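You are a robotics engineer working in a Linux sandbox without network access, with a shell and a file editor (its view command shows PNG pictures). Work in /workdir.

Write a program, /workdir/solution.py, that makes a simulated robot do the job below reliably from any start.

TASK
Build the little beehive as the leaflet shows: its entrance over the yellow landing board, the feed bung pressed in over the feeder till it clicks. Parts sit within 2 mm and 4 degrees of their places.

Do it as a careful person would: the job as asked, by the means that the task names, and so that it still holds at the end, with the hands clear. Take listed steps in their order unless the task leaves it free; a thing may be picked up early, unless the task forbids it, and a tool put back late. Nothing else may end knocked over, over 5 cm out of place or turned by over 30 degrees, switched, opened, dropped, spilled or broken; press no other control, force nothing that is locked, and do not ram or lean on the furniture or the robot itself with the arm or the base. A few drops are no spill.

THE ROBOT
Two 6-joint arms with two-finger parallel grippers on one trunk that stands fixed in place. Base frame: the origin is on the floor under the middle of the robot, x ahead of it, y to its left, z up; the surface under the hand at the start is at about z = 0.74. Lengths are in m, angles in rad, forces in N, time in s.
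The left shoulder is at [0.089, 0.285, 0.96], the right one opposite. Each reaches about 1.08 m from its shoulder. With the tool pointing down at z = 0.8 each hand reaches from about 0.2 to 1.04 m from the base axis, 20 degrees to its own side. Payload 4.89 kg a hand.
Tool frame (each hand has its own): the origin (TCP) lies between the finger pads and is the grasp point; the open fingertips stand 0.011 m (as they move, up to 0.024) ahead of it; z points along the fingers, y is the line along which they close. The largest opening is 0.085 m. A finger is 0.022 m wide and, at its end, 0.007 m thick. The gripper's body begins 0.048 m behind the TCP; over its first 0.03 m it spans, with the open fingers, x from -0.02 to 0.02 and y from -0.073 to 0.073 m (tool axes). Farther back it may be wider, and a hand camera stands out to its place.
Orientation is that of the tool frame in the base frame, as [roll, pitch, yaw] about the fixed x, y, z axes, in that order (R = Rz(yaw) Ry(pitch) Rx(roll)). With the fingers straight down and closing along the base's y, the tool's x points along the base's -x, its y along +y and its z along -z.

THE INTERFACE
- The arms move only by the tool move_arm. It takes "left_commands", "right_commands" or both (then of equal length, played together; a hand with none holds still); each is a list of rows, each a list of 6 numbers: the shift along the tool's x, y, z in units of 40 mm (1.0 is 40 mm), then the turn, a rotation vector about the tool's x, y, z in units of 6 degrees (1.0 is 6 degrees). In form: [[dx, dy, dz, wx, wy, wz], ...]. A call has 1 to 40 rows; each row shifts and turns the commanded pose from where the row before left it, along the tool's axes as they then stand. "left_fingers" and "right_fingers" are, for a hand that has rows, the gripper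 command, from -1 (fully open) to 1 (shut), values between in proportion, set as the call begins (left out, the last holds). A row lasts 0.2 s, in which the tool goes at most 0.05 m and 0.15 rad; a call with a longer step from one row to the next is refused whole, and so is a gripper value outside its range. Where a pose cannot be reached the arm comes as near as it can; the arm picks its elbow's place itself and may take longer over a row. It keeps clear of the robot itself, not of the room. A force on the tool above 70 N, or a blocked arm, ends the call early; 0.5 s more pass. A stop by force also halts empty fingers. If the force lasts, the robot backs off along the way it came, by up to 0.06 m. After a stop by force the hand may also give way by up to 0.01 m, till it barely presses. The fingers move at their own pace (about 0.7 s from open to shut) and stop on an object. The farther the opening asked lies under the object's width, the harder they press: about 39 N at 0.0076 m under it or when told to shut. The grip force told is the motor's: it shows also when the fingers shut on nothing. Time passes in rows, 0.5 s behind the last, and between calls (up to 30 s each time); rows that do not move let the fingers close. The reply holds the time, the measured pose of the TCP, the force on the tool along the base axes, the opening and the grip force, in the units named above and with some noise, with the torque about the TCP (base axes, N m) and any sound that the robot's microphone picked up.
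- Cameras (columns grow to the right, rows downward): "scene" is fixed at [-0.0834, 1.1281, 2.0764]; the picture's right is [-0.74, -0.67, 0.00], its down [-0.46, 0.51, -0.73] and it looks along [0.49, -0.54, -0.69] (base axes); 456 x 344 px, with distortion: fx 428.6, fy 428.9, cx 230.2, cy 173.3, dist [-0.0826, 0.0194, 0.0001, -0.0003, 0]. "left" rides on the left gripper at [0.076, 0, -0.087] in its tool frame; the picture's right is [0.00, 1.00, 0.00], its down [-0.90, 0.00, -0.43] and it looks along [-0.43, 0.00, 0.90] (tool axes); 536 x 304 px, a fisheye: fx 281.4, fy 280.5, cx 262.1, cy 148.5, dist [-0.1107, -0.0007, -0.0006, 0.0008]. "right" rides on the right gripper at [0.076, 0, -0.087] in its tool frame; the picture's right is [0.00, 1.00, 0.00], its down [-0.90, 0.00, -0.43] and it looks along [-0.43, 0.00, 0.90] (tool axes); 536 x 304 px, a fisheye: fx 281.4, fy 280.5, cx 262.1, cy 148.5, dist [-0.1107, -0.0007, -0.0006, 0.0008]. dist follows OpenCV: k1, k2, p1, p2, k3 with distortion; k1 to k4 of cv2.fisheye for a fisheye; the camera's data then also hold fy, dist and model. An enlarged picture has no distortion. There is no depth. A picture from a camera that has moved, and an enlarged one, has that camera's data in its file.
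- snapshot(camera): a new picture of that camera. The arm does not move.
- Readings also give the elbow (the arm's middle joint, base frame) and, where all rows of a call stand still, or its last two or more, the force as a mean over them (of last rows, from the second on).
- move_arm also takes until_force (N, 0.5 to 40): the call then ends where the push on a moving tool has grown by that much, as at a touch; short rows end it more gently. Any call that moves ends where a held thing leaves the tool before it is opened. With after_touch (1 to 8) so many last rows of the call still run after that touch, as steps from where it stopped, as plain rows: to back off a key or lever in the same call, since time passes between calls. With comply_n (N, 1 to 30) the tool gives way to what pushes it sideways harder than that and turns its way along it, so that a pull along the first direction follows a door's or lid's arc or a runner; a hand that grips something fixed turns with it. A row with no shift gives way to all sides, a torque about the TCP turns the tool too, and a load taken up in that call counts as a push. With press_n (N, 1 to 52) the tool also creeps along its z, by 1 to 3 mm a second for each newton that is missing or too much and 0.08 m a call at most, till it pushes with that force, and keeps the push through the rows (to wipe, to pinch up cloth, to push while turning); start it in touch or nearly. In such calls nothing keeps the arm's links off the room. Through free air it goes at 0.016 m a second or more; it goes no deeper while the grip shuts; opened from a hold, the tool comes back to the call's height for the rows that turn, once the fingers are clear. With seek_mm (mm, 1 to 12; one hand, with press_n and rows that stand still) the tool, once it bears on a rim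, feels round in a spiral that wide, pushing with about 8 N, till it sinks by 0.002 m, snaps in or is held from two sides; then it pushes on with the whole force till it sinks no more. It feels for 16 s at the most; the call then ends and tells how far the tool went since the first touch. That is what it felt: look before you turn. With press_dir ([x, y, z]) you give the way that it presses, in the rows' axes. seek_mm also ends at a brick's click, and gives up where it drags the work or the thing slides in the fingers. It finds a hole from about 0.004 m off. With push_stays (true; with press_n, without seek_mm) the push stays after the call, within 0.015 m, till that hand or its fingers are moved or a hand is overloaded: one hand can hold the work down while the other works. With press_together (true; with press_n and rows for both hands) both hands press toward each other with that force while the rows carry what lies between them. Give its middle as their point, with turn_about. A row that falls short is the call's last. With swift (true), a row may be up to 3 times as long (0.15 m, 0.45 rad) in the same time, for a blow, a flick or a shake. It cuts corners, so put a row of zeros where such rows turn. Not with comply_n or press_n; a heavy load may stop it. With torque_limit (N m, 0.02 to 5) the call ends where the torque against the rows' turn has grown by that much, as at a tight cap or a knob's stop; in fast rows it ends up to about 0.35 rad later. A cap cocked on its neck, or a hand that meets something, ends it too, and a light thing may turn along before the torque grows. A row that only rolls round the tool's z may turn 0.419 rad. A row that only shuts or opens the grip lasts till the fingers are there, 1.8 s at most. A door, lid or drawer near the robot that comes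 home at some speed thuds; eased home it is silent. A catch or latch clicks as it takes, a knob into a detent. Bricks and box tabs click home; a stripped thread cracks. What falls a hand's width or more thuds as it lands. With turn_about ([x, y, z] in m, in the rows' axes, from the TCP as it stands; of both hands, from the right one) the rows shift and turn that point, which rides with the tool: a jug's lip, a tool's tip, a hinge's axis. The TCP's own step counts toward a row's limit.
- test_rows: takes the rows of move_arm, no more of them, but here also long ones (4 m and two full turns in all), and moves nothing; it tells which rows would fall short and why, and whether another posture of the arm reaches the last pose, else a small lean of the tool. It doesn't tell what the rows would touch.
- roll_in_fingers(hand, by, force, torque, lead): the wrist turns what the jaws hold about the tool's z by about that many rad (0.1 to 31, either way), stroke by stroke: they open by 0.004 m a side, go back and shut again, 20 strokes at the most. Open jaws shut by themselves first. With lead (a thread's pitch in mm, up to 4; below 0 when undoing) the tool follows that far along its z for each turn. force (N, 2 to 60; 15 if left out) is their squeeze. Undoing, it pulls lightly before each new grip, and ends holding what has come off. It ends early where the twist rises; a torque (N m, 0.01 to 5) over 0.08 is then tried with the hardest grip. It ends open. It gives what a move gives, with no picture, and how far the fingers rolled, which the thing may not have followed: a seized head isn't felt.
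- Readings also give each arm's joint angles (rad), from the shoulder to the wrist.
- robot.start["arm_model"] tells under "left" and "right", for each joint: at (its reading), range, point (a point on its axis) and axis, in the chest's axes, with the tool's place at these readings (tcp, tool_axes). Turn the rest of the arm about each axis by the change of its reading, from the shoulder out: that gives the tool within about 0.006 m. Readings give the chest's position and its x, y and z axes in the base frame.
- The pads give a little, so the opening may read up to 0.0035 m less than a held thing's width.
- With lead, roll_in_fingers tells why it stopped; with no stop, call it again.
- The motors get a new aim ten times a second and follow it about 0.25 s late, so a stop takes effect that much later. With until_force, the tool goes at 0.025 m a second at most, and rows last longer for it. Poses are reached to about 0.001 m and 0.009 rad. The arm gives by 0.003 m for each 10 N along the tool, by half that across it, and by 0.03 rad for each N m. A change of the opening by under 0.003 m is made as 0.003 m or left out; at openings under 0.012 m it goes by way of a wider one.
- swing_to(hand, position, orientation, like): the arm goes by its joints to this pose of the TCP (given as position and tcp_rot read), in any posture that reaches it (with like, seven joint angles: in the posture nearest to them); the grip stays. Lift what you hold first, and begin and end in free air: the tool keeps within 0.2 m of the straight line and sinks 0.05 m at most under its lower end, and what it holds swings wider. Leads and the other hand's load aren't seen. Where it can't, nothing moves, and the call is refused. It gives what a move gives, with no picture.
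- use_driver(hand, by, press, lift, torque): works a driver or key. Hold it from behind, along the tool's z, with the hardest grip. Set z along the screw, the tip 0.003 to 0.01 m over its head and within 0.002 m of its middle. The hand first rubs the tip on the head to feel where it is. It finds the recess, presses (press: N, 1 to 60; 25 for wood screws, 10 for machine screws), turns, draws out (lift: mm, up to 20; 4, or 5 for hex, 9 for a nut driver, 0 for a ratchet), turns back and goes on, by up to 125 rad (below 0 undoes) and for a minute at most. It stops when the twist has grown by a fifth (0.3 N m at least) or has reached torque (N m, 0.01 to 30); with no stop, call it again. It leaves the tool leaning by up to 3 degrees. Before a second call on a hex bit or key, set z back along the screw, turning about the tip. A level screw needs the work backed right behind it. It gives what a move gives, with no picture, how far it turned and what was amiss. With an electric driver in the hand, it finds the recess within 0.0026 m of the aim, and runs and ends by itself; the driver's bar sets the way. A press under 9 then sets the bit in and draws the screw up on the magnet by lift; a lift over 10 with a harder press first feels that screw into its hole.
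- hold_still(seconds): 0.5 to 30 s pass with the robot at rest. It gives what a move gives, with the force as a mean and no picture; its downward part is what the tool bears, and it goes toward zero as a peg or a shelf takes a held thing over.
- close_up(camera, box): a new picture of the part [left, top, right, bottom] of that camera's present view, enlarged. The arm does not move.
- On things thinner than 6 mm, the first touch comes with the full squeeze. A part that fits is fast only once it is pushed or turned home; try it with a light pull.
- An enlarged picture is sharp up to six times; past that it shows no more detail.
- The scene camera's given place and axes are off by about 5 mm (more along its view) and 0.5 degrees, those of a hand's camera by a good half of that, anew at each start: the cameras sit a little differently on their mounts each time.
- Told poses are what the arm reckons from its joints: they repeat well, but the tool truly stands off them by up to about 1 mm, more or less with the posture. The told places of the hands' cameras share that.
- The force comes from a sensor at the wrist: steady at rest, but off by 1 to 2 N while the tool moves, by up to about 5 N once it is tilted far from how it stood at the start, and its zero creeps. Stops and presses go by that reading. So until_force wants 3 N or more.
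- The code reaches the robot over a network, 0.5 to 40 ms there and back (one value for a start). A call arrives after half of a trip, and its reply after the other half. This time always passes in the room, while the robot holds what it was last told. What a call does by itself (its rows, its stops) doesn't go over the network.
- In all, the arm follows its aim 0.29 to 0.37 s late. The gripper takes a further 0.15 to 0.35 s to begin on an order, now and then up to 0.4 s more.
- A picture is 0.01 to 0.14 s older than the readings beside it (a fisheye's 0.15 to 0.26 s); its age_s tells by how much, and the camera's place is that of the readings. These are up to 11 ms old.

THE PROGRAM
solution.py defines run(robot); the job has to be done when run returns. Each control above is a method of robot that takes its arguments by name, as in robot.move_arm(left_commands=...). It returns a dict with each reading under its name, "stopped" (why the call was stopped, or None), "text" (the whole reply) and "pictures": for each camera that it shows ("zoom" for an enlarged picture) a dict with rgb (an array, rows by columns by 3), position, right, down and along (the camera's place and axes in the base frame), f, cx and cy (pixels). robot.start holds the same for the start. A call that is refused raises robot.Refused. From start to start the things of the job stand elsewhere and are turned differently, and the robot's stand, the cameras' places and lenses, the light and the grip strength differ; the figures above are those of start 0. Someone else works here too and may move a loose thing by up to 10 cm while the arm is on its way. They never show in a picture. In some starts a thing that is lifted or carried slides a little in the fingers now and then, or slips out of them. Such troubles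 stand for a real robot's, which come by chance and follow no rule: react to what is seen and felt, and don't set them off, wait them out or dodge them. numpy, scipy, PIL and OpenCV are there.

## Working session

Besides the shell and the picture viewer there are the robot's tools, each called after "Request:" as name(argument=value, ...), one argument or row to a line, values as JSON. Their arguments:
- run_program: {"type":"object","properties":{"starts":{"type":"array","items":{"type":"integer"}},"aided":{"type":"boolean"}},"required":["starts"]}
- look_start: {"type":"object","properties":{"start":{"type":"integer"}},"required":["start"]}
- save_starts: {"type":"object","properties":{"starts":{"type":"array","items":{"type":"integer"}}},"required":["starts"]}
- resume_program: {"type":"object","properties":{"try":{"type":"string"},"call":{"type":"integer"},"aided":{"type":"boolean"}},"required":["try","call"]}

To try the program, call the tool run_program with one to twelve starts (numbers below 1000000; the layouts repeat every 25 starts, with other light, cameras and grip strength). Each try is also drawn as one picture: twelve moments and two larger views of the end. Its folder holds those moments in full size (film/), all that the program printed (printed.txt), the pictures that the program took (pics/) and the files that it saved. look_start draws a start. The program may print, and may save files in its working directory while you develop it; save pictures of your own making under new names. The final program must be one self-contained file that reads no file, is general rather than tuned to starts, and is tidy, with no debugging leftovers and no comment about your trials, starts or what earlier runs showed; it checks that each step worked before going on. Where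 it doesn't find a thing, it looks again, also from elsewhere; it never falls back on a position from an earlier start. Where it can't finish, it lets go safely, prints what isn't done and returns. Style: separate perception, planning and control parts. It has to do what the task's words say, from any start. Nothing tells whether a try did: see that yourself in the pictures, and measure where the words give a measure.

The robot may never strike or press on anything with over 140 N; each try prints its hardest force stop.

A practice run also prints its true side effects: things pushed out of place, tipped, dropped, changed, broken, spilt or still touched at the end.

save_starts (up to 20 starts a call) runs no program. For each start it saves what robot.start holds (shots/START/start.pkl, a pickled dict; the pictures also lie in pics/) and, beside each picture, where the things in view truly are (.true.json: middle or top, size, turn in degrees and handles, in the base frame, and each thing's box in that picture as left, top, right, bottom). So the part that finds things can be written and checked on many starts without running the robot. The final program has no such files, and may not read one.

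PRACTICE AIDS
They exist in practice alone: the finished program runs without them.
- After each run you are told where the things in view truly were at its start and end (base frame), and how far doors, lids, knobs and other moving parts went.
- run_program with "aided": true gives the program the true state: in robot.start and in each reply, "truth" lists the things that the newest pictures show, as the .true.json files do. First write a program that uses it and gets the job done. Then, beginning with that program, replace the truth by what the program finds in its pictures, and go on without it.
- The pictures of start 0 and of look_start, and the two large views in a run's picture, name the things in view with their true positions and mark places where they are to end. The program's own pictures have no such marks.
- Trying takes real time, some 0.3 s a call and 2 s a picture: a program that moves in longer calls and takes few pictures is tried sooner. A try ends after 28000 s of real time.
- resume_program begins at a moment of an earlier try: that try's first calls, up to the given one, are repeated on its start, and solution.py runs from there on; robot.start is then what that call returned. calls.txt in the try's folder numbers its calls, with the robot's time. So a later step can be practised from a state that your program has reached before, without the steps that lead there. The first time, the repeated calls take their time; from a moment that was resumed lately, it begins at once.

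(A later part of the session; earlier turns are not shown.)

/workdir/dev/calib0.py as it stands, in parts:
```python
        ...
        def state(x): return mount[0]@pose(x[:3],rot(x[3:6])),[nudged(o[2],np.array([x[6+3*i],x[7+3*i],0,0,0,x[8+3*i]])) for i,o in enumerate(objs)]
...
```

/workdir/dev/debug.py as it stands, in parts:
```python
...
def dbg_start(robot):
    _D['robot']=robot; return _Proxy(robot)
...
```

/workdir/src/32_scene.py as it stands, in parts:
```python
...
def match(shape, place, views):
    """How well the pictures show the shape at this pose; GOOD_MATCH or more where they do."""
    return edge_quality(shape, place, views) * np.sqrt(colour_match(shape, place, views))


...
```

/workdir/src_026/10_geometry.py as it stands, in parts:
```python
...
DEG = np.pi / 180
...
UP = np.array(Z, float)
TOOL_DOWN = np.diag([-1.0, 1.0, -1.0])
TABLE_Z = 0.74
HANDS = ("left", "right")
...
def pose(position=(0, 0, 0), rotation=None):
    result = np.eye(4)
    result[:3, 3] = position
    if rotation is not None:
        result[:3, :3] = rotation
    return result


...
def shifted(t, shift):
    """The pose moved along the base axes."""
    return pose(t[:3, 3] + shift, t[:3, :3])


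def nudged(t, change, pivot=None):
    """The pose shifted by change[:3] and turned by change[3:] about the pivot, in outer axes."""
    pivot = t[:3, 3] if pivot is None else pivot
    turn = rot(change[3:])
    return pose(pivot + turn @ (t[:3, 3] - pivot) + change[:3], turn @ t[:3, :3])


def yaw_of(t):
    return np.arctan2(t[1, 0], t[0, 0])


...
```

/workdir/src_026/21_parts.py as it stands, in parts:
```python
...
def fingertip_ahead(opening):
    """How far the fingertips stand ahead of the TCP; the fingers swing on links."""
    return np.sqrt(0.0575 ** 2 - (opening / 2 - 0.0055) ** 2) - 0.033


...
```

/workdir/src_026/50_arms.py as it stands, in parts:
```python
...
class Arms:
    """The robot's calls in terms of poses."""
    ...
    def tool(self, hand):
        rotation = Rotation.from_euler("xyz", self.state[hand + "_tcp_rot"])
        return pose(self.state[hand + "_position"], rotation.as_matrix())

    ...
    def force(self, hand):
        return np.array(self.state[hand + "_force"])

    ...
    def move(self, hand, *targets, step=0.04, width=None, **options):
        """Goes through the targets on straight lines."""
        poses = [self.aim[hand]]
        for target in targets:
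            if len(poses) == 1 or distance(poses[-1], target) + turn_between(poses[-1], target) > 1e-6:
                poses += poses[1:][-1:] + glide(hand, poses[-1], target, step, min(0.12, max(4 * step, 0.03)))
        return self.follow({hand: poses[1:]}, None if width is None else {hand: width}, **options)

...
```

```bash
cd /workdir/dev; cat v2.py; OMP_NUM_THREADS=1 python3 v2.py 027_start61 39 41 44 48; cp /tmp/a.png /tmp/a61.png; OMP_NUM_THREADS=1 python3 v2.py 027_start69 6 55 59 60; cp /tmp/a.png /tmp/a69.png; cat ../src/30_vision.py
```

```text
from load import *
ims=[]
for n in map(int,sys.argv[2:]):
    vs,kind,before,after,d=getviews(sys.argv[1],n)
    v=vs[0]; v.hidden=v.hidden[:1]; im=overlay(v,[(kind.shape,after)],1)
    if v.model=='fisheye':
        c=v.project(apply(after,kind.shape.centre)).astype(int); r=int(max(50,1.4*kind.shape.radius*v.pixels_per_metre(after[:3,3])))
        im=overlay(v,[(kind.shape,after)],3); im=im[max(0,3*(c[1]-r)):3*(c[1]+r),max(0,3*(c[0]-r)):3*(c[0]+r)]
    k=380/max(im.shape[:2]); im=cv2.resize(im,None,fx=k,fy=k,interpolation=cv2.INTER_AREA); cv2.putText(im,str(n),(4,16),0,0.6,(255,255,255),2); ims.append(im)
tile(ims,4)
# ======================================================================================
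# Perception: pictures and fitting models to their edges
# ======================================================================================


# Colour of each material against the table's: log red/green, log green/blue and log brightness,
# then how far each of the three may stray.
TONES = {
    "table": (0.0, 0.0, 0.0, 0.05, 0.07, 0.6), "wood": (0.09, 0.07, 0.0, 0.055, 0.085, 0.7),
    "orange": (0.38, 0.54, -0.15, 0.12, 0.19, 0.7), "red": (0.67, 0.03, -0.4, 0.17, 0.14, 0.8),
    "slot": (0.58, 0.0, -0.8, 0.25, 0.15, 0.5), "brown": (0.23, 0.09, -0.7, 0.06, 0.11, 0.7),
    "white": (-0.13, -0.13, 0.3, 0.045, 0.06, 0.7), "blue": (-0.38, -0.35, -0.4, 0.12, 0.12, 0.8),
    "green": (-0.4, 0.02, -0.5, 0.11, 0.12, 0.7), "yellow": (0.04, 0.77, -0.1, 0.08, 0.2, 0.7),
    "wax": (0.18, 0.75, -0.7, 0.13, 0.35, 0.9), "steel": (-0.19, -0.24, 0.3, 0.05, 0.06, 0.6),
    "grid": (-0.18, -0.21, 0.0, 0.045, 0.055, 0.5), "black": (0.02, 0.03, -1.0, 0.18, 0.25, 0.45),
    "zinc": (0.0, 0.0, -0.6, 0.15, 0.2, 0.6),
}


class Camera:
    """What has been learnt about a camera: how it sits on its mount and how it sees the table."""

    def __init__(self):
        self.mount = np.eye(4)
        self.table_tone = np.array([0.21, 0.32, 0.0])


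class View:
    """A picture from a hand's camera, with the tool's pose and the opening at which it was taken."""

    def __init__(self, picture, source, hand, tool, opening):
        self.source, self.hand, self.tool, self.opening = source, hand, tool, opening
        self.told = tool @ CAMERA_IN_TOOL
        self.focal = np.array([picture["f"], picture.get("fy", picture["f"])])
        self.middle = np.array([picture["cx"], picture["cy"]])
        self.model, self.dist = picture.get("model"), picture.get("dist")
        self.rgb = picture["rgb"]
        self.hidden = [(hand_shape(opening, False), tool)]
        self._gradients = None, None

    @property
    def camera(self):
        return self.told @ self.source.mount

    @property
    def eye(self):
        return self.camera[:3, 3]

    def project(self, points, camera=None):
        local = apply(inverse(self.camera if camera is None else camera), points)
        flat, depth = local[..., :2], local[..., 2:]
        if self.model == "fisheye":
            radius = np.linalg.norm(flat, axis=-1, keepdims=True) + 1e-12
            angle = np.minimum(np.arctan2(radius, depth), 1.6)
            flat = flat / radius * angle * (1 + sum(k * angle ** (2 * i + 2) for i, k in enumerate(self.dist)))
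        else:
            flat = flat / np.maximum(depth, 1e-4)
        return flat * self.focal + self.middle

    def covers(self, pixels, border=3):
        rows, columns = self.rgb.shape[:2]
        inside = (pixels > border).all(-1) & (pixels < [columns - 1 - border, rows - 1 - border]).all(-1)
        if self.model == "fisheye":
            inside &= np.linalg.norm((pixels - self.middle) / self.focal, axis=-1) < 0.88
        return inside

    def sees(self, points, skip=None):
        """Which points are in the picture and not behind any of the things in `hidden`."""
        seen = self.covers(self.project(points))
        for shape, place in self.hidden:
            if shape is not skip and seen.any():
                back = inverse(place)
                seen[seen] = ~shape.hides(apply(back, points[seen]), apply(back, self.eye), MM)
        return seen

    def slant(self, point):
        """How far from straight down the camera looks at the point."""
        return np.arccos(unit(self.eye - point)[2])

    def pixels_per_metre(self, point):
        local = apply(inverse(self.camera), point)
        return self.focal[0] / (np.linalg.norm(local) if self.model == "fisheye" else max(local[2], 0.02))

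    def gradients(self, blur):
        """Column and row gradients of the logarithm of each colour."""
        blur = max(0.8, round(blur * 2) / 2)
        if blur != self._gradients[0]:
            image = np.log(cv2.GaussianBlur(self.rgb.astype(np.float32), (0, 0), blur) + float(0.2 * self.rgb.mean()))
            grey = image.mean(2, keepdims=True)
            image = grey + 2.0 * (image - grey)
            self._gradients = blur, [cv2.Sobel(image, cv2.CV_32F, *d, ksize=1, scale=blur) for d in ((1, 0), (0, 1))]
        return self._gradients[1]

    def tones(self):
        """The picture as log red/green, log green/blue and log brightness against the usual one."""
        image = np.log(cv2.GaussianBlur(self.rgb.astype(np.float32), (0, 0), 0.9) + 3)
        rows, columns = image.shape[:2]
        brightness = image.mean(2)
        brightness -= np.percentile(brightness[:3 * rows // 4, columns // 6:5 * columns // 6], 60)
        return np.dstack([image[..., 0] - image[..., 1], image[..., 1] - image[..., 2], brightness])

    def likeness(self, tones, material):
        """From 0 to 1, how well tones of this picture match the material."""
        usual, stray = np.reshape(TONES[material], (2, 3))
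        off = (tones - np.float32(self.source.table_tone + usual)) / np.float32(stray)
        return np.exp(np.square(off) @ np.full(3, -0.5, np.float32))


def sample(image, pixels):
    """Bilinear samples of the image at pixels of the shape (rows, columns, 2)."""
    return cv2.remap(image, np.ascontiguousarray(pixels, np.float32), None, cv2.INTER_LINEAR)


class EdgeProfiles:
    """Edge strength across each visible model edge of one part in one view."""
    STEP = 0.5

    def __init__(self, view, shape, place, reach, most=1500):
        self.view = view
        points, tangents = shape.outline(apply(inverse(place), view.eye))
        seen = view.sees(apply(place, points), skip=shape)
        seen = np.flatnonzero(seen)[::seen.sum() // most + 1]
        points, tangents = points[seen], tangents[seen]
        pixels = view.project(apply(place, points))
        along = view.project(apply(place, points + MM * tangents)) - pixels
        self.scale = view.pixels_per_metre(apply(place, shape.centre))
        length = np.linalg.norm(along, axis=1)
        long_enough = length > 0.25 * MM * self.scale
        self.points, self.tangents, self.pixels = points[long_enough], tangents[long_enough], pixels[long_enough]
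        along = along[long_enough] / length[long_enough, None]
        self.share = self._shares()
        self.normals = along[:, ::-1] * [1, -1]
        half = int(max(reach * self.scale, 3) / self.STEP) + 1
        self.offsets = np.arange(-half, half + 1) * self.STEP
        self.strength = np.zeros((len(self.points), len(self.offsets)), np.float32)
        if len(self.points):
            gx, gy = view.gradients(0.2 * MM * self.scale)
            line = self.pixels[:, None] + self.offsets[:, None] * self.normals[:, None]
            spread = max(1.0, 0.8 * MM * self.scale)
            nx, ny = self.normals[:, 0, None, None], self.normals[:, 1, None, None]
            across = sum(nx * sample(gx, line + k * spread * along[:, None])
                         + ny * sample(gy, line + k * spread * along[:, None]) for k in (-1, 0, 1)) / 3
            self.strength = np.linalg.norm(across, axis=2)
        self._find_peaks()

    def _shares(self):
        """The weight of each point. Those of one edge err together, so a long edge counts little more than a short."""
        lines = np.round(np.c_[np.cross(self.points, self.tangents) / (0.1 * MM), 10 * np.abs(self.tangents)])
        _, line, counts = np.unique(lines, axis=0, return_inverse=True, return_counts=True)
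        return 1 / (0.4 + counts[line.ravel()] / 14)

    def _find_peaks(self):
        before, here, after = self.strength[:, :-2], self.strength[:, 1:-1], self.strength[:, 2:]
        is_peak = (here > before) & (here >= after) & (here > 0.015)
        self.peak_weight = np.where(is_peak, here ** 2 / (here ** 2 + 0.06 ** 2), 0.0)
        bend = np.minimum(before - 2 * here + after, -1e-9)
        self.peak_offset = self.offsets[1:-1] + self.STEP * np.clip(0.5 * (before - after) / bend, -1, 1)

    def moved(self, place, camera=None):
        """How far each edge point lies along its normal from where it was sampled, in pixels."""
        return ((self.view.project(apply(place, self.points), camera) - self.pixels) * self.normals).sum(1)

    def pull(self, moved, spread):
        """For each edge point the offset of the picture's edge that it belongs to, and a weight."""
        sigma = max(spread * self.scale, 0.6)
        weights = self.peak_weight * np.exp(-0.5 * ((self.peak_offset - moved[:, None]) / sigma) ** 2)
        total = weights.sum(1)
        return (weights * self.peak_offset).sum(1) / (total + 1e-9), total / (total + 0.25), sigma

    def equations(self, moved_at, x, spread):
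        """Normal equations for the step from x that brings the edge points onto the picture's edges."""
        moved, slopes = slopes_of(moved_at, x)
        target, weight, sigma = self.pull(moved, spread)
        weighted = slopes * weight * self.share * 0.25 / sigma ** 2
        return weighted @ slopes.T, weighted @ (target - moved)

    def closeness(self, spread):
        """For each edge point and offset, from 0 to 1, how clearly the picture has an edge near there."""
        sigma = max(spread * self.scale, 0.7) / self.STEP
        padded = np.pad(self.peak_weight, ((0, 0), (1, 1)))
        result = padded.copy()
        for k in range(1, min(int(2.5 * sigma) + 1, padded.shape[1])):
            faded = padded * np.exp(-0.5 * (k / sigma) ** 2)
            result[:, k:] = np.maximum(result[:, k:], faded[:, :-k])
            result[:, :-k] = np.maximum(result[:, :-k], faded[:, k:])
        return result

    def look_up(self, table, moved):
        columns = np.clip(np.round((moved - self.offsets[0]) / self.STEP).astype(int), 0, len(self.offsets) - 1)
        return table[np.arange(len(table)), columns]


SCHEDULE = ((3 * MM, 1.0 * MM), (2 * MM, 0.5 * MM))


def leeway_of(shifts, turns):
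    """How far a pose may be off: three shifts in mm and three turns in degrees."""
    return np.r_[np.multiply(shifts, MM), np.multiply(turns, DEG)]


STANDING = leeway_of((9, 9, 0.15), (0.05, 0.05, 6))
STANDING_NEAR = leeway_of((3, 3, 0.15), (0.05, 0.05, 2))


def slopes_of(moved_at, x):
    moved = moved_at(x)
    return moved, np.array([moved_at(x + d) - moved for d in 1e-5 * np.eye(len(x))]) / 1e-5


def likeliest_change(profiles, placed, leeway):
    """Tries many changes within the leeway, then ever nearer to the best, with the edges' motion taken as linear."""
    random = np.random.default_rng(0)
    motions = [slopes_of(lambda x: edges.moved(placed(x)), np.zeros(6)) for edges in profiles]
    tries = np.vstack([np.zeros(6), random.uniform(-1, 1, (3000, 6))])
    for spread, scatter in ((1.2 * MM, 0.12), (0.8 * MM, 0.05), (0.5 * MM, 0.0)):
        score = sum(edges.look_up(edges.closeness(spread), moved + (tries * leeway) @ slopes) @ edges.share
                    for edges, (moved, slopes) in zip(profiles, motions))
        best = tries[np.argsort(-score * (1 - 0.01 * (tries ** 2).sum(1)))[:25]]
        tries = np.vstack([best, np.repeat(best, 40, axis=0) + scatter * random.normal(size=(1000, 6))])
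    return best[0] * leeway


def edge_quality(shape, place, views, spread=0.5 * MM):
    """From about 0 for chance to 1, how well the shape's edges lie within the spread of those of the pictures."""
    here, chance, shares = [], [], []
    for edges in (EdgeProfiles(view, shape, place, 5 * MM) for view in views):
        table = edges.closeness(spread)
        here.extend(edges.look_up(table, np.zeros(len(table))))
        chance.extend(table.mean(1))
        shares.extend(edges.share)
    if len(here) <= 12:
        return 0.0
    here, chance = np.average([here, chance], axis=1, weights=shares)
    return (here - chance) / (1 - chance)


def fit_pose(shape, start, views, leeway, pivot=None, axes=np.eye(3)):
    """The pose within the leeway of start at which the shape's edges lie on those of the pictures.

    The leeway counts along the axes and about the pivot."""
    pivot = apply(start, shape.centre) if pivot is None else pivot

    def placed(x):
        return nudged(start, np.r_[axes @ x[:3], axes @ x[3:]], pivot)

    reach = min(np.linalg.norm(leeway[:3]) + shape.radius * leeway[3:].max(), 25 * MM)
    change = likeliest_change([EdgeProfiles(view, shape, start, reach, most=350) for view in views], placed, leeway)
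    for reach, spread in SCHEDULE:
        profiles = [EdgeProfiles(view, shape, placed(change), reach) for view in views]
        for _ in range(5):
            normal, right = np.diag(leeway ** -2.0), -change / leeway ** 2
            for edges in profiles:
                matrix, vector = edges.equations(lambda x: edges.moved(placed(x)), change, spread)
                normal, right = normal + matrix, right + vector
            change = change + 1.3 * np.linalg.solve(normal, right)
    return placed(change)


def locate_camera(views):
    """Corrects where a hand's camera sits on its mount, from how it sees the pads of the wide open fingers.
    A fit can slide along the fingers; the right one has the end of the pads' light flanks where the picture has it."""
    views = [copy.copy(view) for view in views]
    for view in views:
        view.hidden, view.told = [], CAMERA_IN_TOOL

    def step_in_brightness(place):
        light, dark = (apply(place, MM * np.array([[(11, y, z) for y in (-48, -45.5, 45.5, 48)]]))
                       for z in (-24.4, -28.4))
        return np.mean([(sample(view.tones, view.project(light)) - sample(view.tones, view.project(dark)))[..., 2]
                        for view in views])

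    camera = views[0].camera
    rough = fit_pose(OPEN_PADS, np.eye(4), views, leeway_of((8, 8, 13), (0.2, 0.2, 0.4)), camera[:3, 3], camera[:3, :3])
    fits = [fit_pose(OPEN_PADS, shifted(rough, slid * MM * UP), views, leeway_of((1, 1, 1), (0.05, 0.05, 0.3)))
            for slid in range(-9, 13, 3)]
    pads = max(fits, key=lambda place: edge_quality(OPEN_PADS, place, views) + 0.3 * step_in_brightness(place))
    views[0].source.mount = inverse(CAMERA_IN_TOOL) @ inverse(pads) @ camera


def aim_cameras(standing, views):
    """Corrects how the hand cameras are turned on their mounts, from pictures of parts that stand on the table.

    standing: a list of [shape, pose]; the poses are refined along with the cameras."""
    sources = list({id(view.source): view.source for view in views}.values())
    leeway = np.r_[np.tile(leeway_of((0.03, 0.03, 0.06), (0.3, 0.3, 0.1)), len(sources)),
                   np.tile([20 * MM, 20 * MM, 10 * DEG], len(standing))]
    mounts, places = [source.mount for source in sources], [place for _, place in standing]

    def mounted(c, x):
        return mounts[c] @ nudged(np.eye(4), x, inverse(CAMERA_IN_TOOL)[:3, 3])

    def placed(k, x):
        return nudged(places[k], np.array([x[0], x[1], 0, 0, 0, x[2]]))

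    change = np.zeros(len(leeway))
    for reach, spread in ((9 * MM, 4 * MM), (7 * MM, 3 * MM), (5 * MM, 2 * MM)) + SCHEDULE + SCHEDULE[-1:]:
        pairs = []
        for (k, (shape, place)), view in itertools.product(enumerate(standing), views):
            if view.covers(view.project(apply(place, shape.centre))) and view.slant(place[:3, 3]) < 50 * DEG:
                c = sources.index(view.source)
                slots = np.r_[6 * c + np.arange(6), 6 * len(sources) + 3 * k + np.arange(3)]
                pairs.append((EdgeProfiles(view, shape, place, reach), c, k, slots))
        for _ in range(3):
            normal, right = np.diag(leeway ** -2.0), -change / leeway ** 2
            for edges, c, k, slots in pairs:
                matrix, vector = edges.equations(
                    lambda x: edges.moved(placed(k, x[6:]), edges.view.told @ mounted(c, x[:6])), change[slots], spread)
                normal[np.ix_(slots, slots)] += matrix
                right[slots] += vector
            change = change + 1.3 * np.linalg.solve(normal, right)
        for c, source in enumerate(sources):
            source.mount = mounted(c, change[6 * c:6 * c + 6])
        for k, entry in enumerate(standing):
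            entry[1] = placed(k, change[6 * len(sources) + 3 * k:])


def colour_match(shape, place, views):
    """From 0 to 1, how well the faces of the shape have their colours in the pictures."""
    matches = {}
    for view in views:
        points, materials = shape.patches(apply(inverse(place), view.eye))
        points = apply(place, points)
        seen = view.sees(points, skip=shape)
        for material in np.unique(materials[seen]):
            tones = sample(view.tones, view.project(points[seen & (materials == material)])[None])[0]
            matches.setdefault(material, []).extend(view.likeness(tones, material))
    weights = [np.sqrt(len(values)) for values in matches.values()]
    return np.average([np.mean(values) for values in matches.values()], weights=weights) if matches else 0.0
```

View /tmp/a61.png

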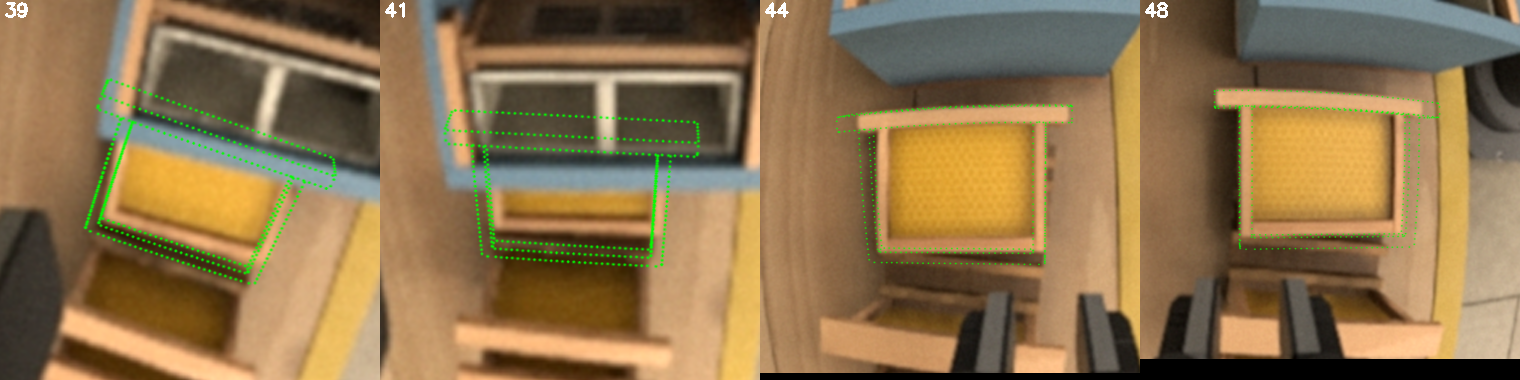

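View /tmp/a69.png

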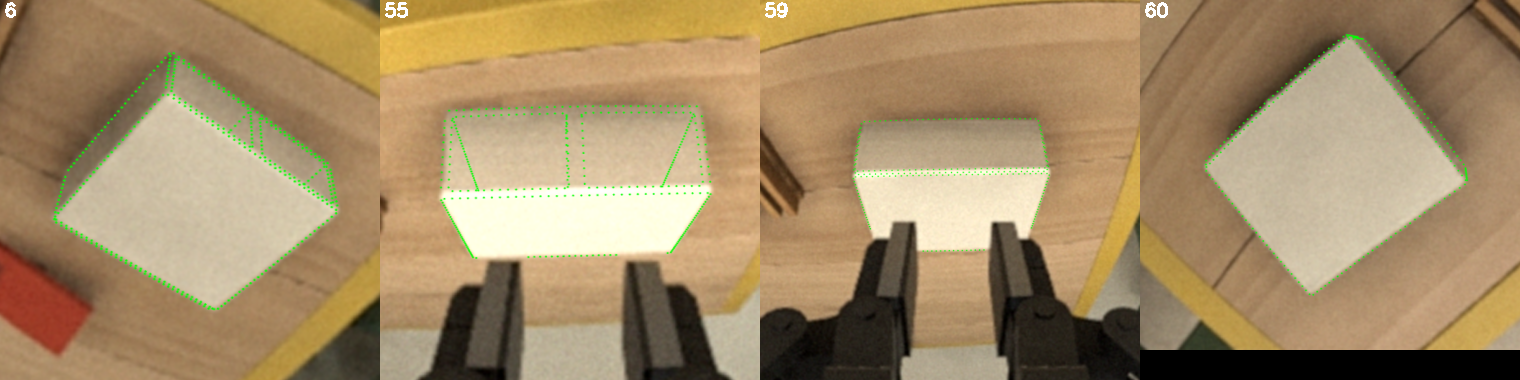

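```bash
cd /workdir; python3 - <<'EOF'
import glob,re
for d in sorted(glob.glob('runs/02[0-7]_*')):
    try: L=open(d+'/log.txt').read().splitlines(); M=open(d+'/moves.txt').read().splitlines()
    except: continue
    for i,l in enumerate(L):
        m=re.match(r'MISHAP the (.*) slipped out of the fingers ([\d.]+)',l)
        if not m: continue
        t=float(m.group(2)); k=[j for j,x in enumerate(M) if float(x.split()[0])<=t][-1]
        print(d[5:],m.group(1))
        for x in M[k-3:k]:
            g=re.match(r'(\S+) (\w+) (\d+) (\{.*?\}) (\[.*?\]) F (\[.*?\]) \[.*?\] w (\S+) (\S+)(.*)',x); print('    ',g.group(1),g.group(3),g.group(4)[:14],g.group(5),g.group(7),g.group(9)[:60])
        f=[x for x in L[i:i+14] if '#' in x and 'fallen' in x][:1]
        print('    ',f[0][:110] if f else None)
EOF
```

```text
020_start36 mesh screen
     204.0 1 {} [0.676, 0.0389, 0.8166] 0.012   
     205.4 2 {'left_fingers [0.676, 0.0389, 0.8167] 0.0   
     206.3 1 {} [0.676, 0.0389, 0.8167] 0.0   
       #14 fallen h15 tilt 7 mesh screen q0.38 d[  1.4  -1.6 -25.7] r[3.6 5.8 0.3] | err[-0.7  0.   0.8] yaw 0.5 ti
020_start36 wax frame
     508.7 1 {} [0.7022, 0.2523, 0.8998] 0.0256   
     510.4 2 {'left_fingers [0.7023, 0.2523, 0.8999] 0.0   
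     511.3 1 {} [0.7023, 0.2523, 0.8999] 0.0   
       #44 fallen h14 tilt 25 wax frame q0.37 d[  3.5  24.8 -54.2] r[-24.8   3.7   0.1] | err[ 0.5  1.1 -0.8] yaw 0
020_start36 wax frame
     794.6 1 {} [0.68, 0.0286, 0.9822] 0.0256   
     796.1 2 {'left_fingers [0.68, 0.0286, 0.9823] 0.0   
     797.0 1 {} [0.68, 0.0286, 0.9823] 0.0   
       #58 fallen h49 tilt 9 wax frame q0.18 d[   1.2    2.8 -100.6] r[ 9.2 -0.8  1.7] | err[ 1.1  8.3 -1.6] yaw 1.
020_start36 feed bung
     1098.3 1 {} [0.6168, -0.3698, 0.8221] 0.0428   
     1100.0 2 {'right_finger [0.6169, -0.3698, 0.8221] 0.0   
     1100.9 1 {} [0.6169, -0.3698, 0.8221] 0.0   
       #77 fallen h0 tilt 180 feed bung q0.03 d[119.7 -50.8 -54.6] r[-1.596e+02 -1.000e-01  8.300e+01] | err[1090.7
020_start36 cell plug
     1464.0 1 {} [0.8504, -0.3002, 0.8301] 0.0284   
     1465.7 2 {'right_finger [0.8504, -0.3001, 0.8303] 0.0   
     1466.6 1 {} [0.8504, -0.3001, 0.8303] 0.0   
       #85 fallen h0 tilt 180 cell plug q0.26 d[ -4.1 -71.6 -52.2] r[134.9  -0.2   0.3] | err[ 0.8 -0.3  0.6] yaw -
022_start42 division board
     352.8 12 {'until_force' [0.7784, 0.2075, 0.8517] 0.0175   
     354.2 2 {'left_fingers [0.7783, 0.2074, 0.8516] 0.006   
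     357.3 7 {'until_force' [0.7786, 0.2077, 0.8767] 0.0  stopped in row 7 (left hand): the held thing left the tool;
       #28 fallen h8 tilt 0 division board q0.34 d[ -0.5  -0.9 -25.4] r[-0.3 -0.3  0.1] | err[-0.6  0.4  0.2] yaw -
022_start44 roof
     953.4 2 {'right_finger [0.9342, -0.297, 0.7982] 0.016   
     957.5 7 {'until_force' [0.9336, -0.2976, 0.8236] 0.016   
     962.0 28 {} [0.7977, -0.1962, 0.9404] 0.0  stopped in row 11 (right hand): the held thing left the too
       #74 fallen h-0 tilt 0 roof q0.43 d[  34.   -26.1 -142. ] r[-0.2  0.3  1.3] | err[ 0.1  0.8 -0.2] yaw -0.1 ti
022_start44 roof
     1015.1 2 {'right_finger [0.8365, -0.2217, 0.7967] 0.016   
     1019.1 7 {'until_force' [0.8362, -0.2218, 0.8217] 0.016   
     1022.4 18 {} [0.8358, -0.2218, 0.9354] 0.0  stopped in row 6 (right hand): the held thing left the tool
       #78 fallen h-0 tilt 0 roof q0.48 d[  -1.4   -0.3 -138.5] r[-0.1 -0.  -0.1] | err[-0.1  0.1 -0.1] yaw -0.4 ti
023_start48 floor
     188.0 2 {'left_fingers [0.9531, 0.1224, 0.7789] 0.0255   
     191.5 7 {'until_force' [0.9532, 0.1224, 0.8031] 0.0255   
     195.2 13 {} [0.6996, 0.0845, 0.8035] 0.0  stopped in row 13 (left hand): the held thing left the tool
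       #10 fallen h-0 tilt 0 floor q0.34 d[ 11.5   3.9 -24.9] r[-0.   0.3  2.5] | err[ 0.3  0.4 -0.4] yaw 0.4 tilt 
024_start51 wax frame
     699.0 2 {'left_fingers [0.7363, 0.2751, 0.8411] 0.0179   
     702.3 7 {'until_force' [0.7361, 0.2752, 0.8655] 0.0179   
     705.8 23 {} [0.6889, 0.2023, 0.9552] 0.0  stopped in row 10 (left hand): the held thing left the tool
       #49 fallen h-8 tilt 99 wax frame q0.31 d[ -21.    42.4 -139.4] r[-79.3  95.1 102.6] | err[ 0.1 -0.1  0.5] ya
025_start53 feeder
     95.6 2 {'left_fingers [0.6604, 0.0887, 0.8419] 0.0059   
     98.9 7 {'until_force' [0.6598, 0.089, 0.8676] 0.0059   
     104.8 40 {} [0.6595, 0.0891, 0.9766] 0.0  stopped in row 6 (left hand): the held thing left the tool;
       #4 fallen h-0 tilt 0 feeder q0.28 d[  -0.5   -0.4 -134.5] r[-0.  -0.  -0.2] | err[ 0.  -0.2 -0.1] yaw 0.2 ti
025_start55 feeder
     69.4 12 {'until_force' [0.6659, 0.0975, 0.843] 0.022   
     70.8 2 {'left_fingers [0.6659, 0.0975, 0.8432] 0.006   
     74.0 7 {'until_force' [0.6657, 0.0975, 0.8677] 0.0  stopped in row 7 (left hand): the held thing left the tool;
       #3 fallen h-0 tilt 0 feeder q0.25 d[ -0.    0.2 -24.4] r[0.  0.1 0.1] | err[-0.1  0.1 -0.2] yaw 0.4 tilt 0
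025_start76 feeder
     450.1 2 {'left_fingers [0.8397, 0.5252, 0.8435] 0.006   
     453.5 7 {'until_force' [0.8397, 0.5253, 0.8684] 0.006   
     457.9 26 {} [0.8297, 0.21, 0.9737] 0.0  stopped in row 16 (left hand): the held thing left the tool
       #35 fallen h-0 tilt 0 feeder q0.27 d[   6.4  106.1 -130.3] r[-0.1 -0.1  5.6] | err[ 0.2  0.2 -0.3] yaw 0.3 t
027_start61 wax frame
     455.2 2 {'left_fingers [0.7046, 0.2599, 0.8405] 0.018   
     458.4 7 {'until_force' [0.7044, 0.2599, 0.8662] 0.018   
     462.7 18 {} [0.6685, 0.0975, 1.0078] 0.0  stopped in row 14 (left hand): the held thing left the tool
       #39 fallen h46 tilt 89 wax frame q0.10 d[  36.8  117.9 -158.2] r[88.4 -9.9 -2.7] | err[ 1.6 -6.9 27.8] yaw 3
027_start62 roof
     806.8 12 {'until_force' [0.944, -0.2415, 0.7968] 0.03   
     808.4 2 {'right_finger [0.9445, -0.2408, 0.7974] 0.0159   
     811.5 7 {'until_force' [0.9442, -0.2411, 0.8215] 0.0  stopped in row 7 (right hand): the held thing left the tool
       #74 fallen h-0 tilt 0 roof q0.51 d[ -0.4  -0.3 -24. ] r[ 0.1 -0.   0.1] | err[-0.2  0.  -0.2] yaw -0.2 tilt 
027_start64 feed bung
     817.4 2 {'right_finger [0.8433, -0.4162, 0.7768] 0.0356   
     821.0 7 {'until_force' [0.8433, -0.4163, 0.8021] 0.0356   
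     823.6 22 {} [0.8237, -0.3316, 0.8422] 0.0  stopped in row 7 (right hand): the held thing left the tool
       #71 fallen h-0 tilt 0 feed bung q0.32 d[  4.5 -49.9 -65.2] r[ 0.1 -0.1  0.2] | err[0.6 0.  0.3] yaw 7.0 tilt
027_start66 feeder
     95.1 2 {'left_fingers [0.6742, 0.0286, 0.8424] 0.0059   
     98.5 7 {'until_force' [0.6743, 0.0292, 0.867] 0.0059   
     106.3 29 {} [0.7932, 0.4738, 0.8688] 0.0  stopped in row 29 (left hand): the held thing left the tool
       #4 fallen h-0 tilt 0 feeder q0.33 d[ 10.5   9.2 -26.5] r[-0.1  0.1  2.4] | err[ 0.2  0.2 -0.2] yaw 0.3 tilt 
027_start66 wax frame
     475.1 2 {'right_finger [0.6727, 0.1779, 0.8419] 0.018   
     478.4 7 {'until_force' [0.673, 0.1778, 0.8672] 0.018   
     481.1 15 {} [0.6762, 0.1714, 0.9772] 0.0  stopped in row 7 (right hand): the held thing left the tool
       #38 fallen h15 tilt 26 wax frame q0.39 d[  -1.    22.4 -128.9] r[-26.5  -3.2  -0.2] | err[-0.2  0.1  0.1] ya
027_start69 feeder
     72.5 12 {'until_force' [0.6941, 0.0108, 0.8426] 0.0216   
     74.0 2 {'left_fingers [0.6941, 0.0108, 0.8427] 0.006   
     77.7 7 {'until_force' [0.6946, 0.0109, 0.8679] 0.0  stopped in row 7 (left hand): the held thing left the tool;
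       #3 fallen h-0 tilt 0 feeder q0.30 d[  0.3  -2.7 -25.3] r[-0.1 -0.  -0.8] | err[-0.3  0.  -0.2] yaw 0.2 tilt 
027_start69 feeder
     130.5 2 {'left_fingers [0.6953, 0.0083, 0.8426] 0.006   
     133.7 7 {'until_force' [0.6951, 0.0085, 0.8682] 0.006   
     141.4 29 {} [0.6941, 0.4255, 0.8992] 0.0  stopped in row 28 (left hand): the held thing left the tool
       #6 fallen h-2 tilt 90 feeder q0.26 d[ 49.8  14.4 -86.1] r[-122.7    8.3  121.8] | err[ 1.1  0.  -1. ] yaw 86
027_start77 feeder
     86.9 32 {} [0.8191, 0.5253, 0.8677] 0.006   
     89.4 1 {} [0.8206, 0.5248, 0.864] 0.0044   
     90.1 10 {'until_force' [0.8208, 0.5246, 0.8608] 0.0  stopped in row 1 (left hand): the held thing left the tool;
       #4 fallen h-0 tilt 0 feeder q0.39 d[  1.4  -0.2 -17.7] r[-0.1  0.3 -1.5] | err[ 0.5  0.7 -0.3] yaw -0.2 tilt
027_start77 entrance slide
     339.6 12 {'until_force' [0.7678, 0.4114, 0.7678] 0.0683   
     342.0 2 {'left_fingers [0.7678, 0.4114, 0.7677] 0.0541   
     345.1 7 {'until_force' [0.7677, 0.4117, 0.7882] 0.0219  stopped in row 6 (left hand): the held thing left the tool;
       #25 fallen h-0 tilt 73 entrance slide q0.57 d[  3.8  -0.1 -21.4] r[-0.8  0.7 -0.6] | err[ 0.6 -0.1  0.5] yaw
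```

```bash
cd /workdir; cat src/31_search.py; cat dev/drops.py dev/mkdrop.sh dev/ff.py
```

```text
# ======================================================================================
# Perception: searching an area for a part
# ======================================================================================


def table_tone(views):
    """The usual colour of the table's top in these pictures."""
    spots = np.array(list(itertools.product(np.arange(0.68, 1.0, 0.01), np.arange(-0.5, 0.5, 0.01), [TABLE_Z])))
    tones = np.vstack([sample(view.tones, view.project(spots[view.sees(spots)])[None])[0] for view in views])
    tone = np.median(tones, axis=0)
    for width in (0.1, 0.06, 0.04):
        tone = np.median(tones[np.abs(tones - tone)[:, :2].max(1) < width], axis=0)
    return tone * [1, 1, 0]


class Overlay:
    """Pictures laid over each other on level planes. What stands at a plane's height comes out sharp.
    The things that the views know of are left out if it is `masked`. The maps are kept as bytes, to save memory."""
    CELL = 3 * MM
    LEVEL = 4 * MM
    DIRECTIONS = 12

    def __init__(self, views, low, high, margin=0.14, masked=True):
        self.views, self.pad = views, int(margin / self.CELL)
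        self.origin = np.asarray(low[:2]) - self.pad * self.CELL
        quarter = np.ceil(((np.asarray(high[:2]) - low[:2]) / self.CELL + 2 * self.pad) / 4).astype(int)
        self.size = 4 * quarter - 2 * self.pad
        self.coarse_grid = self.points_of(4 * np.indices(quarter).transpose(1, 2, 0) + 1.5)
        self.masks = [self._clear_pixels(view, view.hidden if masked else view.hidden[:1]) for view in views]
        self.tensors = [self._edge_tensor(view) for view in views]
        self._colours, self._edges = {}, {}

    def points_of(self, cells):
        return self.origin + self.CELL * np.asarray(cells)

    def cells_of(self, points):
        return np.round((points - self.origin) / self.CELL).astype(np.int32)

    @staticmethod
    def _clear_pixels(view, hidden):
        mask = np.ascontiguousarray(view.covers(np.indices(view.rgb.shape[1::-1]).T), np.uint8)
        for shape, place in hidden:
            for low, high in zip(shape.low, shape.high):
                points = apply(place, list(itertools.product(*np.linspace(low, high, 3).T)))
                points = points[apply(inverse(view.camera), points)[:, 2] > 0.01]
                if len(points):
                    cv2.fillConvexPoly(mask, cv2.convexHull(view.project(points).astype(np.int32)), 0)
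        return cv2.erode(mask, np.ones((5, 5)))

    @staticmethod
    def _edge_tensor(view):
        scale = view.focal[0] / max(0.1, view.eye[2] - TABLE_Z)
        gx, gy = view.gradients(1.2 * MM * scale)
        tensor = np.dstack([(gx * gx).sum(2), (gx * gy).sum(2), (gy * gy).sum(2)])
        tensor /= tensor[..., :1] + tensor[..., 2:] + 0.12 ** 2
        return cv2.GaussianBlur(tensor, (0, 0), 1.5 * MM * scale).astype(np.float16)

    def _sights(self, level):
        """For each view that sees the plane: the part of the plane that it sees well, where the cells of that part are
        in the picture, and how much the view counts there."""
        height = TABLE_Z + level * self.LEVEL
        points = np.dstack([self.coarse_grid, np.full(self.coarse_grid.shape[:2], height)])
        for view, mask, tensor in zip(self.views, self.masks, self.tensors):
            pixels = view.project(points).astype(np.float32)
            weight = (abs(view.eye[2] - height) / np.linalg.norm(points - view.eye, axis=2)).astype(np.float32) ** 6
            seen_well = np.uint8(view.covers(pixels) & (weight > 0.002))
            left, top, width, depth = cv2.boundingRect(cv2.dilate(seen_well, None))
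            if width:
                pixels, weight = (cv2.resize(image[top:top + depth, left:left + width], None, fx=4, fy=4)
                                  for image in (pixels, weight))
                part = np.s_[4 * top:4 * (top + depth), 4 * left:4 * (left + width)]
                yield view, tensor, part, pixels, weight * sample(mask, pixels)

    def _lay_out(self, level, materials):
        """Works out a plane's edges and its likeness to the materials, as far as they aren't known yet."""
        materials = [material for material in materials if (level, material) not in self._colours]
        if level in self._edges and not materials:
            return
        sums = np.zeros((3 + len(materials), *(self.size + 2 * self.pad)), np.float32)
        for view, tensor, part, pixels, weight in self._sights(level):
            sums[0][part] += weight
            if level not in self._edges:
                for total, value in zip(sums[1:], self._edge_vector(tensor, pixels)):
                    total[part] += weight * value
            for total, material in zip(sums[3:], materials):
                total[part] += weight * view.likeness(sample(view.tones, pixels), material)
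        means = sums[1:] / (sums[0] + 0.01)
        self._edges.setdefault(level, np.int8(127 * means[:2]))
        self._colours.update({(level, material): np.uint8(255 * mean) for material, mean in zip(materials, means[2:])})

    @staticmethod
    def _edge_vector(tensor, pixels):
        """Edge strength times the cosine and the sine of twice the direction of the edge's normal in the plane."""
        a, b, c = cv2.split(sample(tensor.astype(np.float32), pixels))
        (ux, vx), (uy, vy) = (cv2.split(np.gradient(pixels, axis=k)) for k in (0, 1))
        xx, yy = a * ux * ux + 2 * b * ux * vx + c * vx * vx, a * uy * uy + 2 * b * uy * vy + c * vy * vy
        xy = a * ux * uy + b * (ux * vy + uy * vx) + c * vx * vy
        share = (a + c) / (np.abs(xx + yy) + 1e-9)
        return np.clip(share * (xx - yy), -1, 1), np.clip(share * 2 * xy, -1, 1)

    def colour(self, level, material):
        """From 0 to 255, how like the material each cell of the plane is."""
        self._lay_out(level, [material])
        return self._colours[level, material]

    def edge(self, level, direction):
        """From 0 to 255, how strong an edge in that direction each cell of the plane has."""
        angle, (cosine, sine) = 2 * np.pi * direction / self.DIRECTIONS, self._edges[level]
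        return cv2.addWeighted(cosine, -2 * np.cos(angle), sine, -2 * np.sin(angle), 0, dtype=cv2.CV_8U)

    def _template(self, shape, rest):
        eye = apply(inverse(rest), [0, 0, 50.0])
        points, tangents = shape.outline(eye)
        tangents = tangents @ rest[:3, :3].T
        level = np.flatnonzero(np.abs(tangents[:, 2]) < 0.7)
        level = level[np.linspace(0, len(level) - 1, min(90, len(level))).astype(int)]
        edges = apply(rest, points[level]), np.arctan2(tangents[level, 1], tangents[level, 0])
        points, materials = shape.patches(eye)
        chosen = []
        for material in np.unique(materials):
            same = np.flatnonzero(materials == material)
            chosen.extend(same[np.linspace(0, len(same) - 1, int(2 * np.sqrt(len(same)))).astype(int)])
        return edges, (apply(rest, points[chosen]), materials[chosen])

    def _gather(self, maps, points):
        total = np.zeros(self.size, np.uint16)
        cells = np.clip(self.pad + np.round(points[:, :2] / self.CELL).astype(int), 0, 2 * self.pad)
        for image, (i, j) in zip(maps, cells):
            total += image[i:i + self.size[0], j:j + self.size[1]]
        return total.astype(np.float32)

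    def candidates(self, shape, rest, yaws, count):
        """The likeliest poses of the shape, lying like `rest` (a pose over the table) but turned by any of yaws."""
        (edge_points, headings), (patch_points, materials) = self._template(shape, rest)
        edge_levels, patch_levels = (np.round(p[:, 2] / self.LEVEL).astype(int) for p in (edge_points, patch_points))
        for level in np.unique(np.r_[edge_levels, patch_levels]):
            self._lay_out(level, np.unique(materials[patch_levels == level]))
        colours, edge = list(map(self.colour, patch_levels, materials)), functools.lru_cache(100)(self.edge)
        best, best_yaw = np.zeros(self.size, np.float32), np.zeros(self.size)
        for yaw in yaws:
            directions = np.round((headings + yaw) / np.pi * self.DIRECTIONS).astype(int) % self.DIRECTIONS
            turn = rot_z(yaw).T
            score = (self._gather(map(edge, edge_levels, directions), edge_points @ turn)
                     * self._gather(colours, patch_points @ turn))
            best_yaw[score > best] = yaw
            best = np.maximum(best, score)
        found = []
        while len(found) < count and best.any():
            i, j = np.unravel_index(best.argmax(), best.shape)
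            found.append(flat_pose(*self.points_of([i + self.pad, j + self.pad]), best_yaw[i, j]) @ rest)
            best[max(0, i - 5):i + 6, max(0, j - 5):j + 6] = 0
        return found



# ---- deliberate drops to exercise the recovery (dev builds only)
def _drop(sk,hand):
    hold=sk.holds[hand]; dbg('DROPPING',hold.thing.kind.name)
    sk.arms.set_fingers(hand,min(hold.opening+0.007,0.085)); sk.arms.move(hand,shifted(sk.arms.aim[hand],0.02*UP)); sk.arms.set_fingers(hand,0)
    sk.move(hand,sk.arms.aim[hand])
def _next(name,where):
    for d in DROPS:
        if d[:2]==(name,where): DROPS.remove(d); return d
_lift=Skills.lift
def _lift2(self,hand):
    _lift(self,hand); d=_next(self.holds[hand].thing.kind.name,'lift')
    if d and d[2]:
        R=self.holds[hand].thing.pose[:3,:3]
        self.move(hand,shifted(self.arms.aim[hand],(d[2]*MM-LIFT_OFF)*UP),shifted(self.arms.aim[hand],(d[2]*MM-LIFT_OFF)*UP+R@np.array([d[3],d[4],0])*MM*[1,1,0]),step=0.01)
        if d[5:]: self.move(hand,self.arms.aim[hand]@pose(rotation=rot_y(d[5]*DEG)))
        _drop(self,hand)
Skills.lift=_lift2
_sink=Skills.sink
def _sink2(self,hand,goal,*a):
    d=_next(self.holds[hand].thing.kind.name,'seat')
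    if d and d[2] is not None:
        h=self.holds[hand]; over=(h.thing.pose-goal)[2,3]
        self.move(hand,shifted(self.arms.aim[hand],goal[:3,:3]@np.array([d[3],d[4],0])*MM)); self.move(hand,shifted(self.arms.aim[hand],(d[2]*MM-over)*UP),step=0.004,until_force=5); _drop(self,hand)
    return _sink(self,hand,goal,*a)
Skills.sink=_sink2
_persist=Builder.persist
def _persist2(self,action):
    try: _persist(self,action)
    except Mishap as m:
        print('SKIPPING after',m); dbg('SKIPPING',m)
        self.withdraw(); st=action.args[0]
        for t in self.scene.missing or [t for t in self.scene.of(st.kind) if t.loose][:1]:
            t.kind=Kind('junk',t.kind.shape)
Builder.persist=_persist2
TRIES=6
#!/bin/bash
cd /workdir; ./build.sh; echo "DROPS=$1" >> solution.py; cat dev/drops.py >> solution.py; python3 -c "import ast;ast.parse(open('/workdir/solution.py').read())"
from load import *
import load,time
def case(run,n):
    vs,kind,before,after,d=getviews(run,n)
    sc=Scene()
    for b,l,h,p in d['hidden'][1:]:
        sh=Shape([(0,1,0,1,0,1,'wood')]); sh.low,sh.high=l,h; sh.corners=box_corners(l.min(0),h.max(0)); sh.centre=sh.corners.mean(0)
        sc.things.append(Thing(Kind('x',sh),p))
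    th=Thing(kind,before); th.lose(); sc.things.append(th)
    for v in vs: v.hidden[0]=(hand_shape(v.opening,False),v.tool)
    return vs,sc,th,d
if __name__=='__main__':
    ims=[]
    for n in map(int,sys.argv[2:]):
        vs,sc,th,d=case(sys.argv[1],n); t0=time.time()
        def df(tag,thing,place,views,q,*a):
            load._D['truth']=d['truth']; print(n,tag,round(q,2),load._true_error(thing,place,np.eye(3)))
            for v in views[:3]: ims.append(overlay(v,[(thing.shape,place)],1))
        load.dbg_fit=df
        sc.find_fallen(th,vs); print(f'{time.time()-t0:.0f}s')
    tile(ims,3)
```

```bash
cd /workdir; awk '$2>135 && $2<215' runs/027_start69/calls.txt | tr '\n' ';'; echo; awk '$1>135 && $1<215' runs/027_start69/moves.txt | cut -c1-120; cat src/10_geometry.py src/20_shape.py src/21_parts.py src/22_catalogue.py src/30_vision.py src/40_kinematics.py src/50_arms.py dev/debug.py > solution.py 2>/dev/null; ./build.sh; cat >> solution.py <<'EOF'
def run(robot):
    robot=dbg_start(robot)
    st=dict(robot.hold_still(seconds=0.5)); st['pictures']={h:robot.snapshot(camera=h)['pictures'][h] for h in HANDS}; robot.start=st
    A=Arms(robot); h='left'
    def truth():
        t=robot.snapshot(camera='scene')['truth']; t=t['things'] if isinstance(t,dict) else t
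        f=[x for x in t if 'feeder' in x['name']][0]; print('  feeder',f['centre'],f['yaw'],f.get('tilt'),'tool',A.tool(h)[:3,3].round(4),round(yaw_of(A.tool(h))/DEG),A.force(h),A.state['stopped']); return np.array(f['centre'])
    c=truth()
    for w,F in ((0.06,5),(0.08,10),(0.0,5)):
        top=pose([c[0],c[1],TABLE_Z+0.038+fingertip_ahead(w)],TOOL_DOWN)
        A.move(h,shifted(A.aim[h],0.03*UP),shifted(top,0.06*UP),width=w); A.move(h,shifted(top,0.012*UP))
        A.move(h,shifted(top,-0.01*UP),step=0.003,until_force=F); print('pressed',w,F); truth()
        A.move(h,shifted(A.aim[h],[-0.03,0.01,0]),step=0.004); truth()
        A.move(h,nudged(A.aim[h],np.r_[0,0,0,0,0,0.6]),step=0.01); c=truth()
        A.move(h,shifted(A.aim[h],0.03*UP)); c=truth()
EOF
```

```text
62 141.4 s move_arm;63 142.9 s move_arm;64 146.1 s move_arm;65 147.1 s hold_still;66 147.1 s snapshot;67 151.2 s move_arm;68 152.2 s hold_still;69 152.2 s snapshot;70 160.2 s move_arm;71 161.2 s hold_still;72 161.2 s snapshot;73 170.5 s move_arm;74 173.1 s move_arm;75 174.1 s hold_still;76 174.1 s snapshot;77 174.1 s snapshot;78 177.2 s move_arm;79 178.2 s hold_still;80 178.2 s snapshot;81 178.2 s snapshot;82 180.2 s move_arm;83 181.2 s hold_still;84 181.2 s snapshot;85 181.2 s snapshot;86 184.2 s move_arm;87 185.2 s hold_still;88 185.2 s snapshot;89 185.2 s snapshot;90 188.4 s move_arm;91 189.4 s hold_still;92 189.5 s snapshot;93 189.5 s snapshot;94 195.1 s move_arm;95 196.1 s hold_still;96 196.1 s snapshot;97 196.1 s snapshot;98 199.6 s move_arm;99 213.6 s move_arm;100 214.6 s hold_still;101 214.6 s snapshot;
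141.4 left 29 {} [0.6941, 0.4255, 0.8992] F [-0.3, 0.1, 0.0] [-0.01, -0.05, -0.01] w 0.0 25.7 stopped in row 28 (left ha
142.9 left 1 {'left_fingers': 0.48235294117647065} [0.694, 0.4254, 0.9294] F [-0.7, -0.2, -0.1] [0.01, -0.09, -0.04] w 0
146.1 left 7 {'left_fingers': -1.0} [0.6174, 0.3819, 0.9627] F [-0.3, -0.4, 0.0] [0.06, 0.02, 0.01] w 0.0852 0.1  
151.2 left 16 {'left_fingers': -1.0} [0.7378, 0.3489, 0.9612] F [-1.4, -1.5, 0.0] [0.19, -0.14, -0.07] w 0.0852 0.1  
160.2 left 35 {'left_fingers': -1.0} [0.7074, 0.4734, 0.9761] F [-0.4, -0.4, -0.5] [0.05, -0.06, 0.01] w 0.0852 0.0  
170.5 left 18 {} [0.4804, 0.3603, 1.0806] F [0.0, -0.3, 0.5] [0.06, 0.04, -0.02] w 0.0852 0.0  
173.1 left 10 {'left_fingers': -1.0, 'right_fingers': -1.0} [0.6907, 0.4897, 1.039] F [-1.0, -0.5, 0.3] [0.06, -0.14, 0.
173.1 right 10 {'left_fingers': -1.0, 'right_fingers': -1.0} [0.6898, -0.0693, 1.0398] F [-0.8, -0.3, -0.6] [0.05, -0.13
177.2 left 8 {'left_fingers': -1.0, 'right_fingers': -1.0} [0.6901, 0.1901, 1.0396] F [-0.3, -0.2, -0.6] [0.03, -0.01, 0
177.2 right 8 {'left_fingers': -1.0, 'right_fingers': -1.0} [0.6891, -0.3102, 1.0394] F [-0.3, 0.3, 0.1] [-0.06, -0.06, 
180.2 left 6 {'left_fingers': -1.0, 'right_fingers': -1.0} [0.8903, 0.1893, 1.0384] F [-0.6, 0.2, -0.6] [-0.04, -0.08, -
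180.2 right 6 {'left_fingers': -1.0, 'right_fingers': -1.0} [0.8886, -0.3312, 1.0393] F [-0.3, 0.1, -0.2] [-0.03, -0.05,
184.2 left 8 {'left_fingers': -1.0, 'right_fingers': -1.0} [0.891, 0.4512, 1.0377] F [-0.8, -0.6, 0.2] [0.08, -0.09, 0.0
184.2 right 8 {'left_fingers': -1.0, 'right_fingers': -1.0} [0.8893, -0.0949, 1.0396] F [0.1, 0.4, -0.2] [-0.06, -0.02, 
188.4 left 13 {'left_fingers': -1.0, 'right_fingers': -1.0} [0.7984, 0.2811, 0.9901] F [0.4, -0.4, -0.7] [0.04, 0.03, 0.
188.4 right 13 {'left_fingers': -1.0, 'right_fingers': -1.0} [0.7988, -0.2192, 0.9896] F [0.3, 1.0, -0.8] [-0.16, 0.02, 
195.1 left 25 {'left_fingers': -1.0, 'right_fingers': -1.0} [0.7983, 0.3189, 0.9899] F [-0.1, -0.9, 0.1] [0.14, 0.01, -0
195.1 right 25 {'left_fingers': -1.0, 'right_fingers': -1.0} [0.7984, -0.1819, 0.9903] F [0.0, -0.3, 0.2] [0.03, -0.01, 
199.6 left 13 {} [0.4798, 0.3595, 1.0802] F [0.0, -0.1, 0.0] [0.01, 0.02, -0.02] w 0.0852 0.1  
199.6 right 13 {} [0.4796, -0.36, 1.08] F [0.3, -0.4, 0.0] [0.05, 0.01, 0.0] w 0.0852 0.1  
213.6 right 14 {'right_fingers': 0.5764705882352941} [0.803, -0.1341, 0.8728] F [-0.5, -0.4, 0.2] [0.05, -0.11, 0.0] w 0
```

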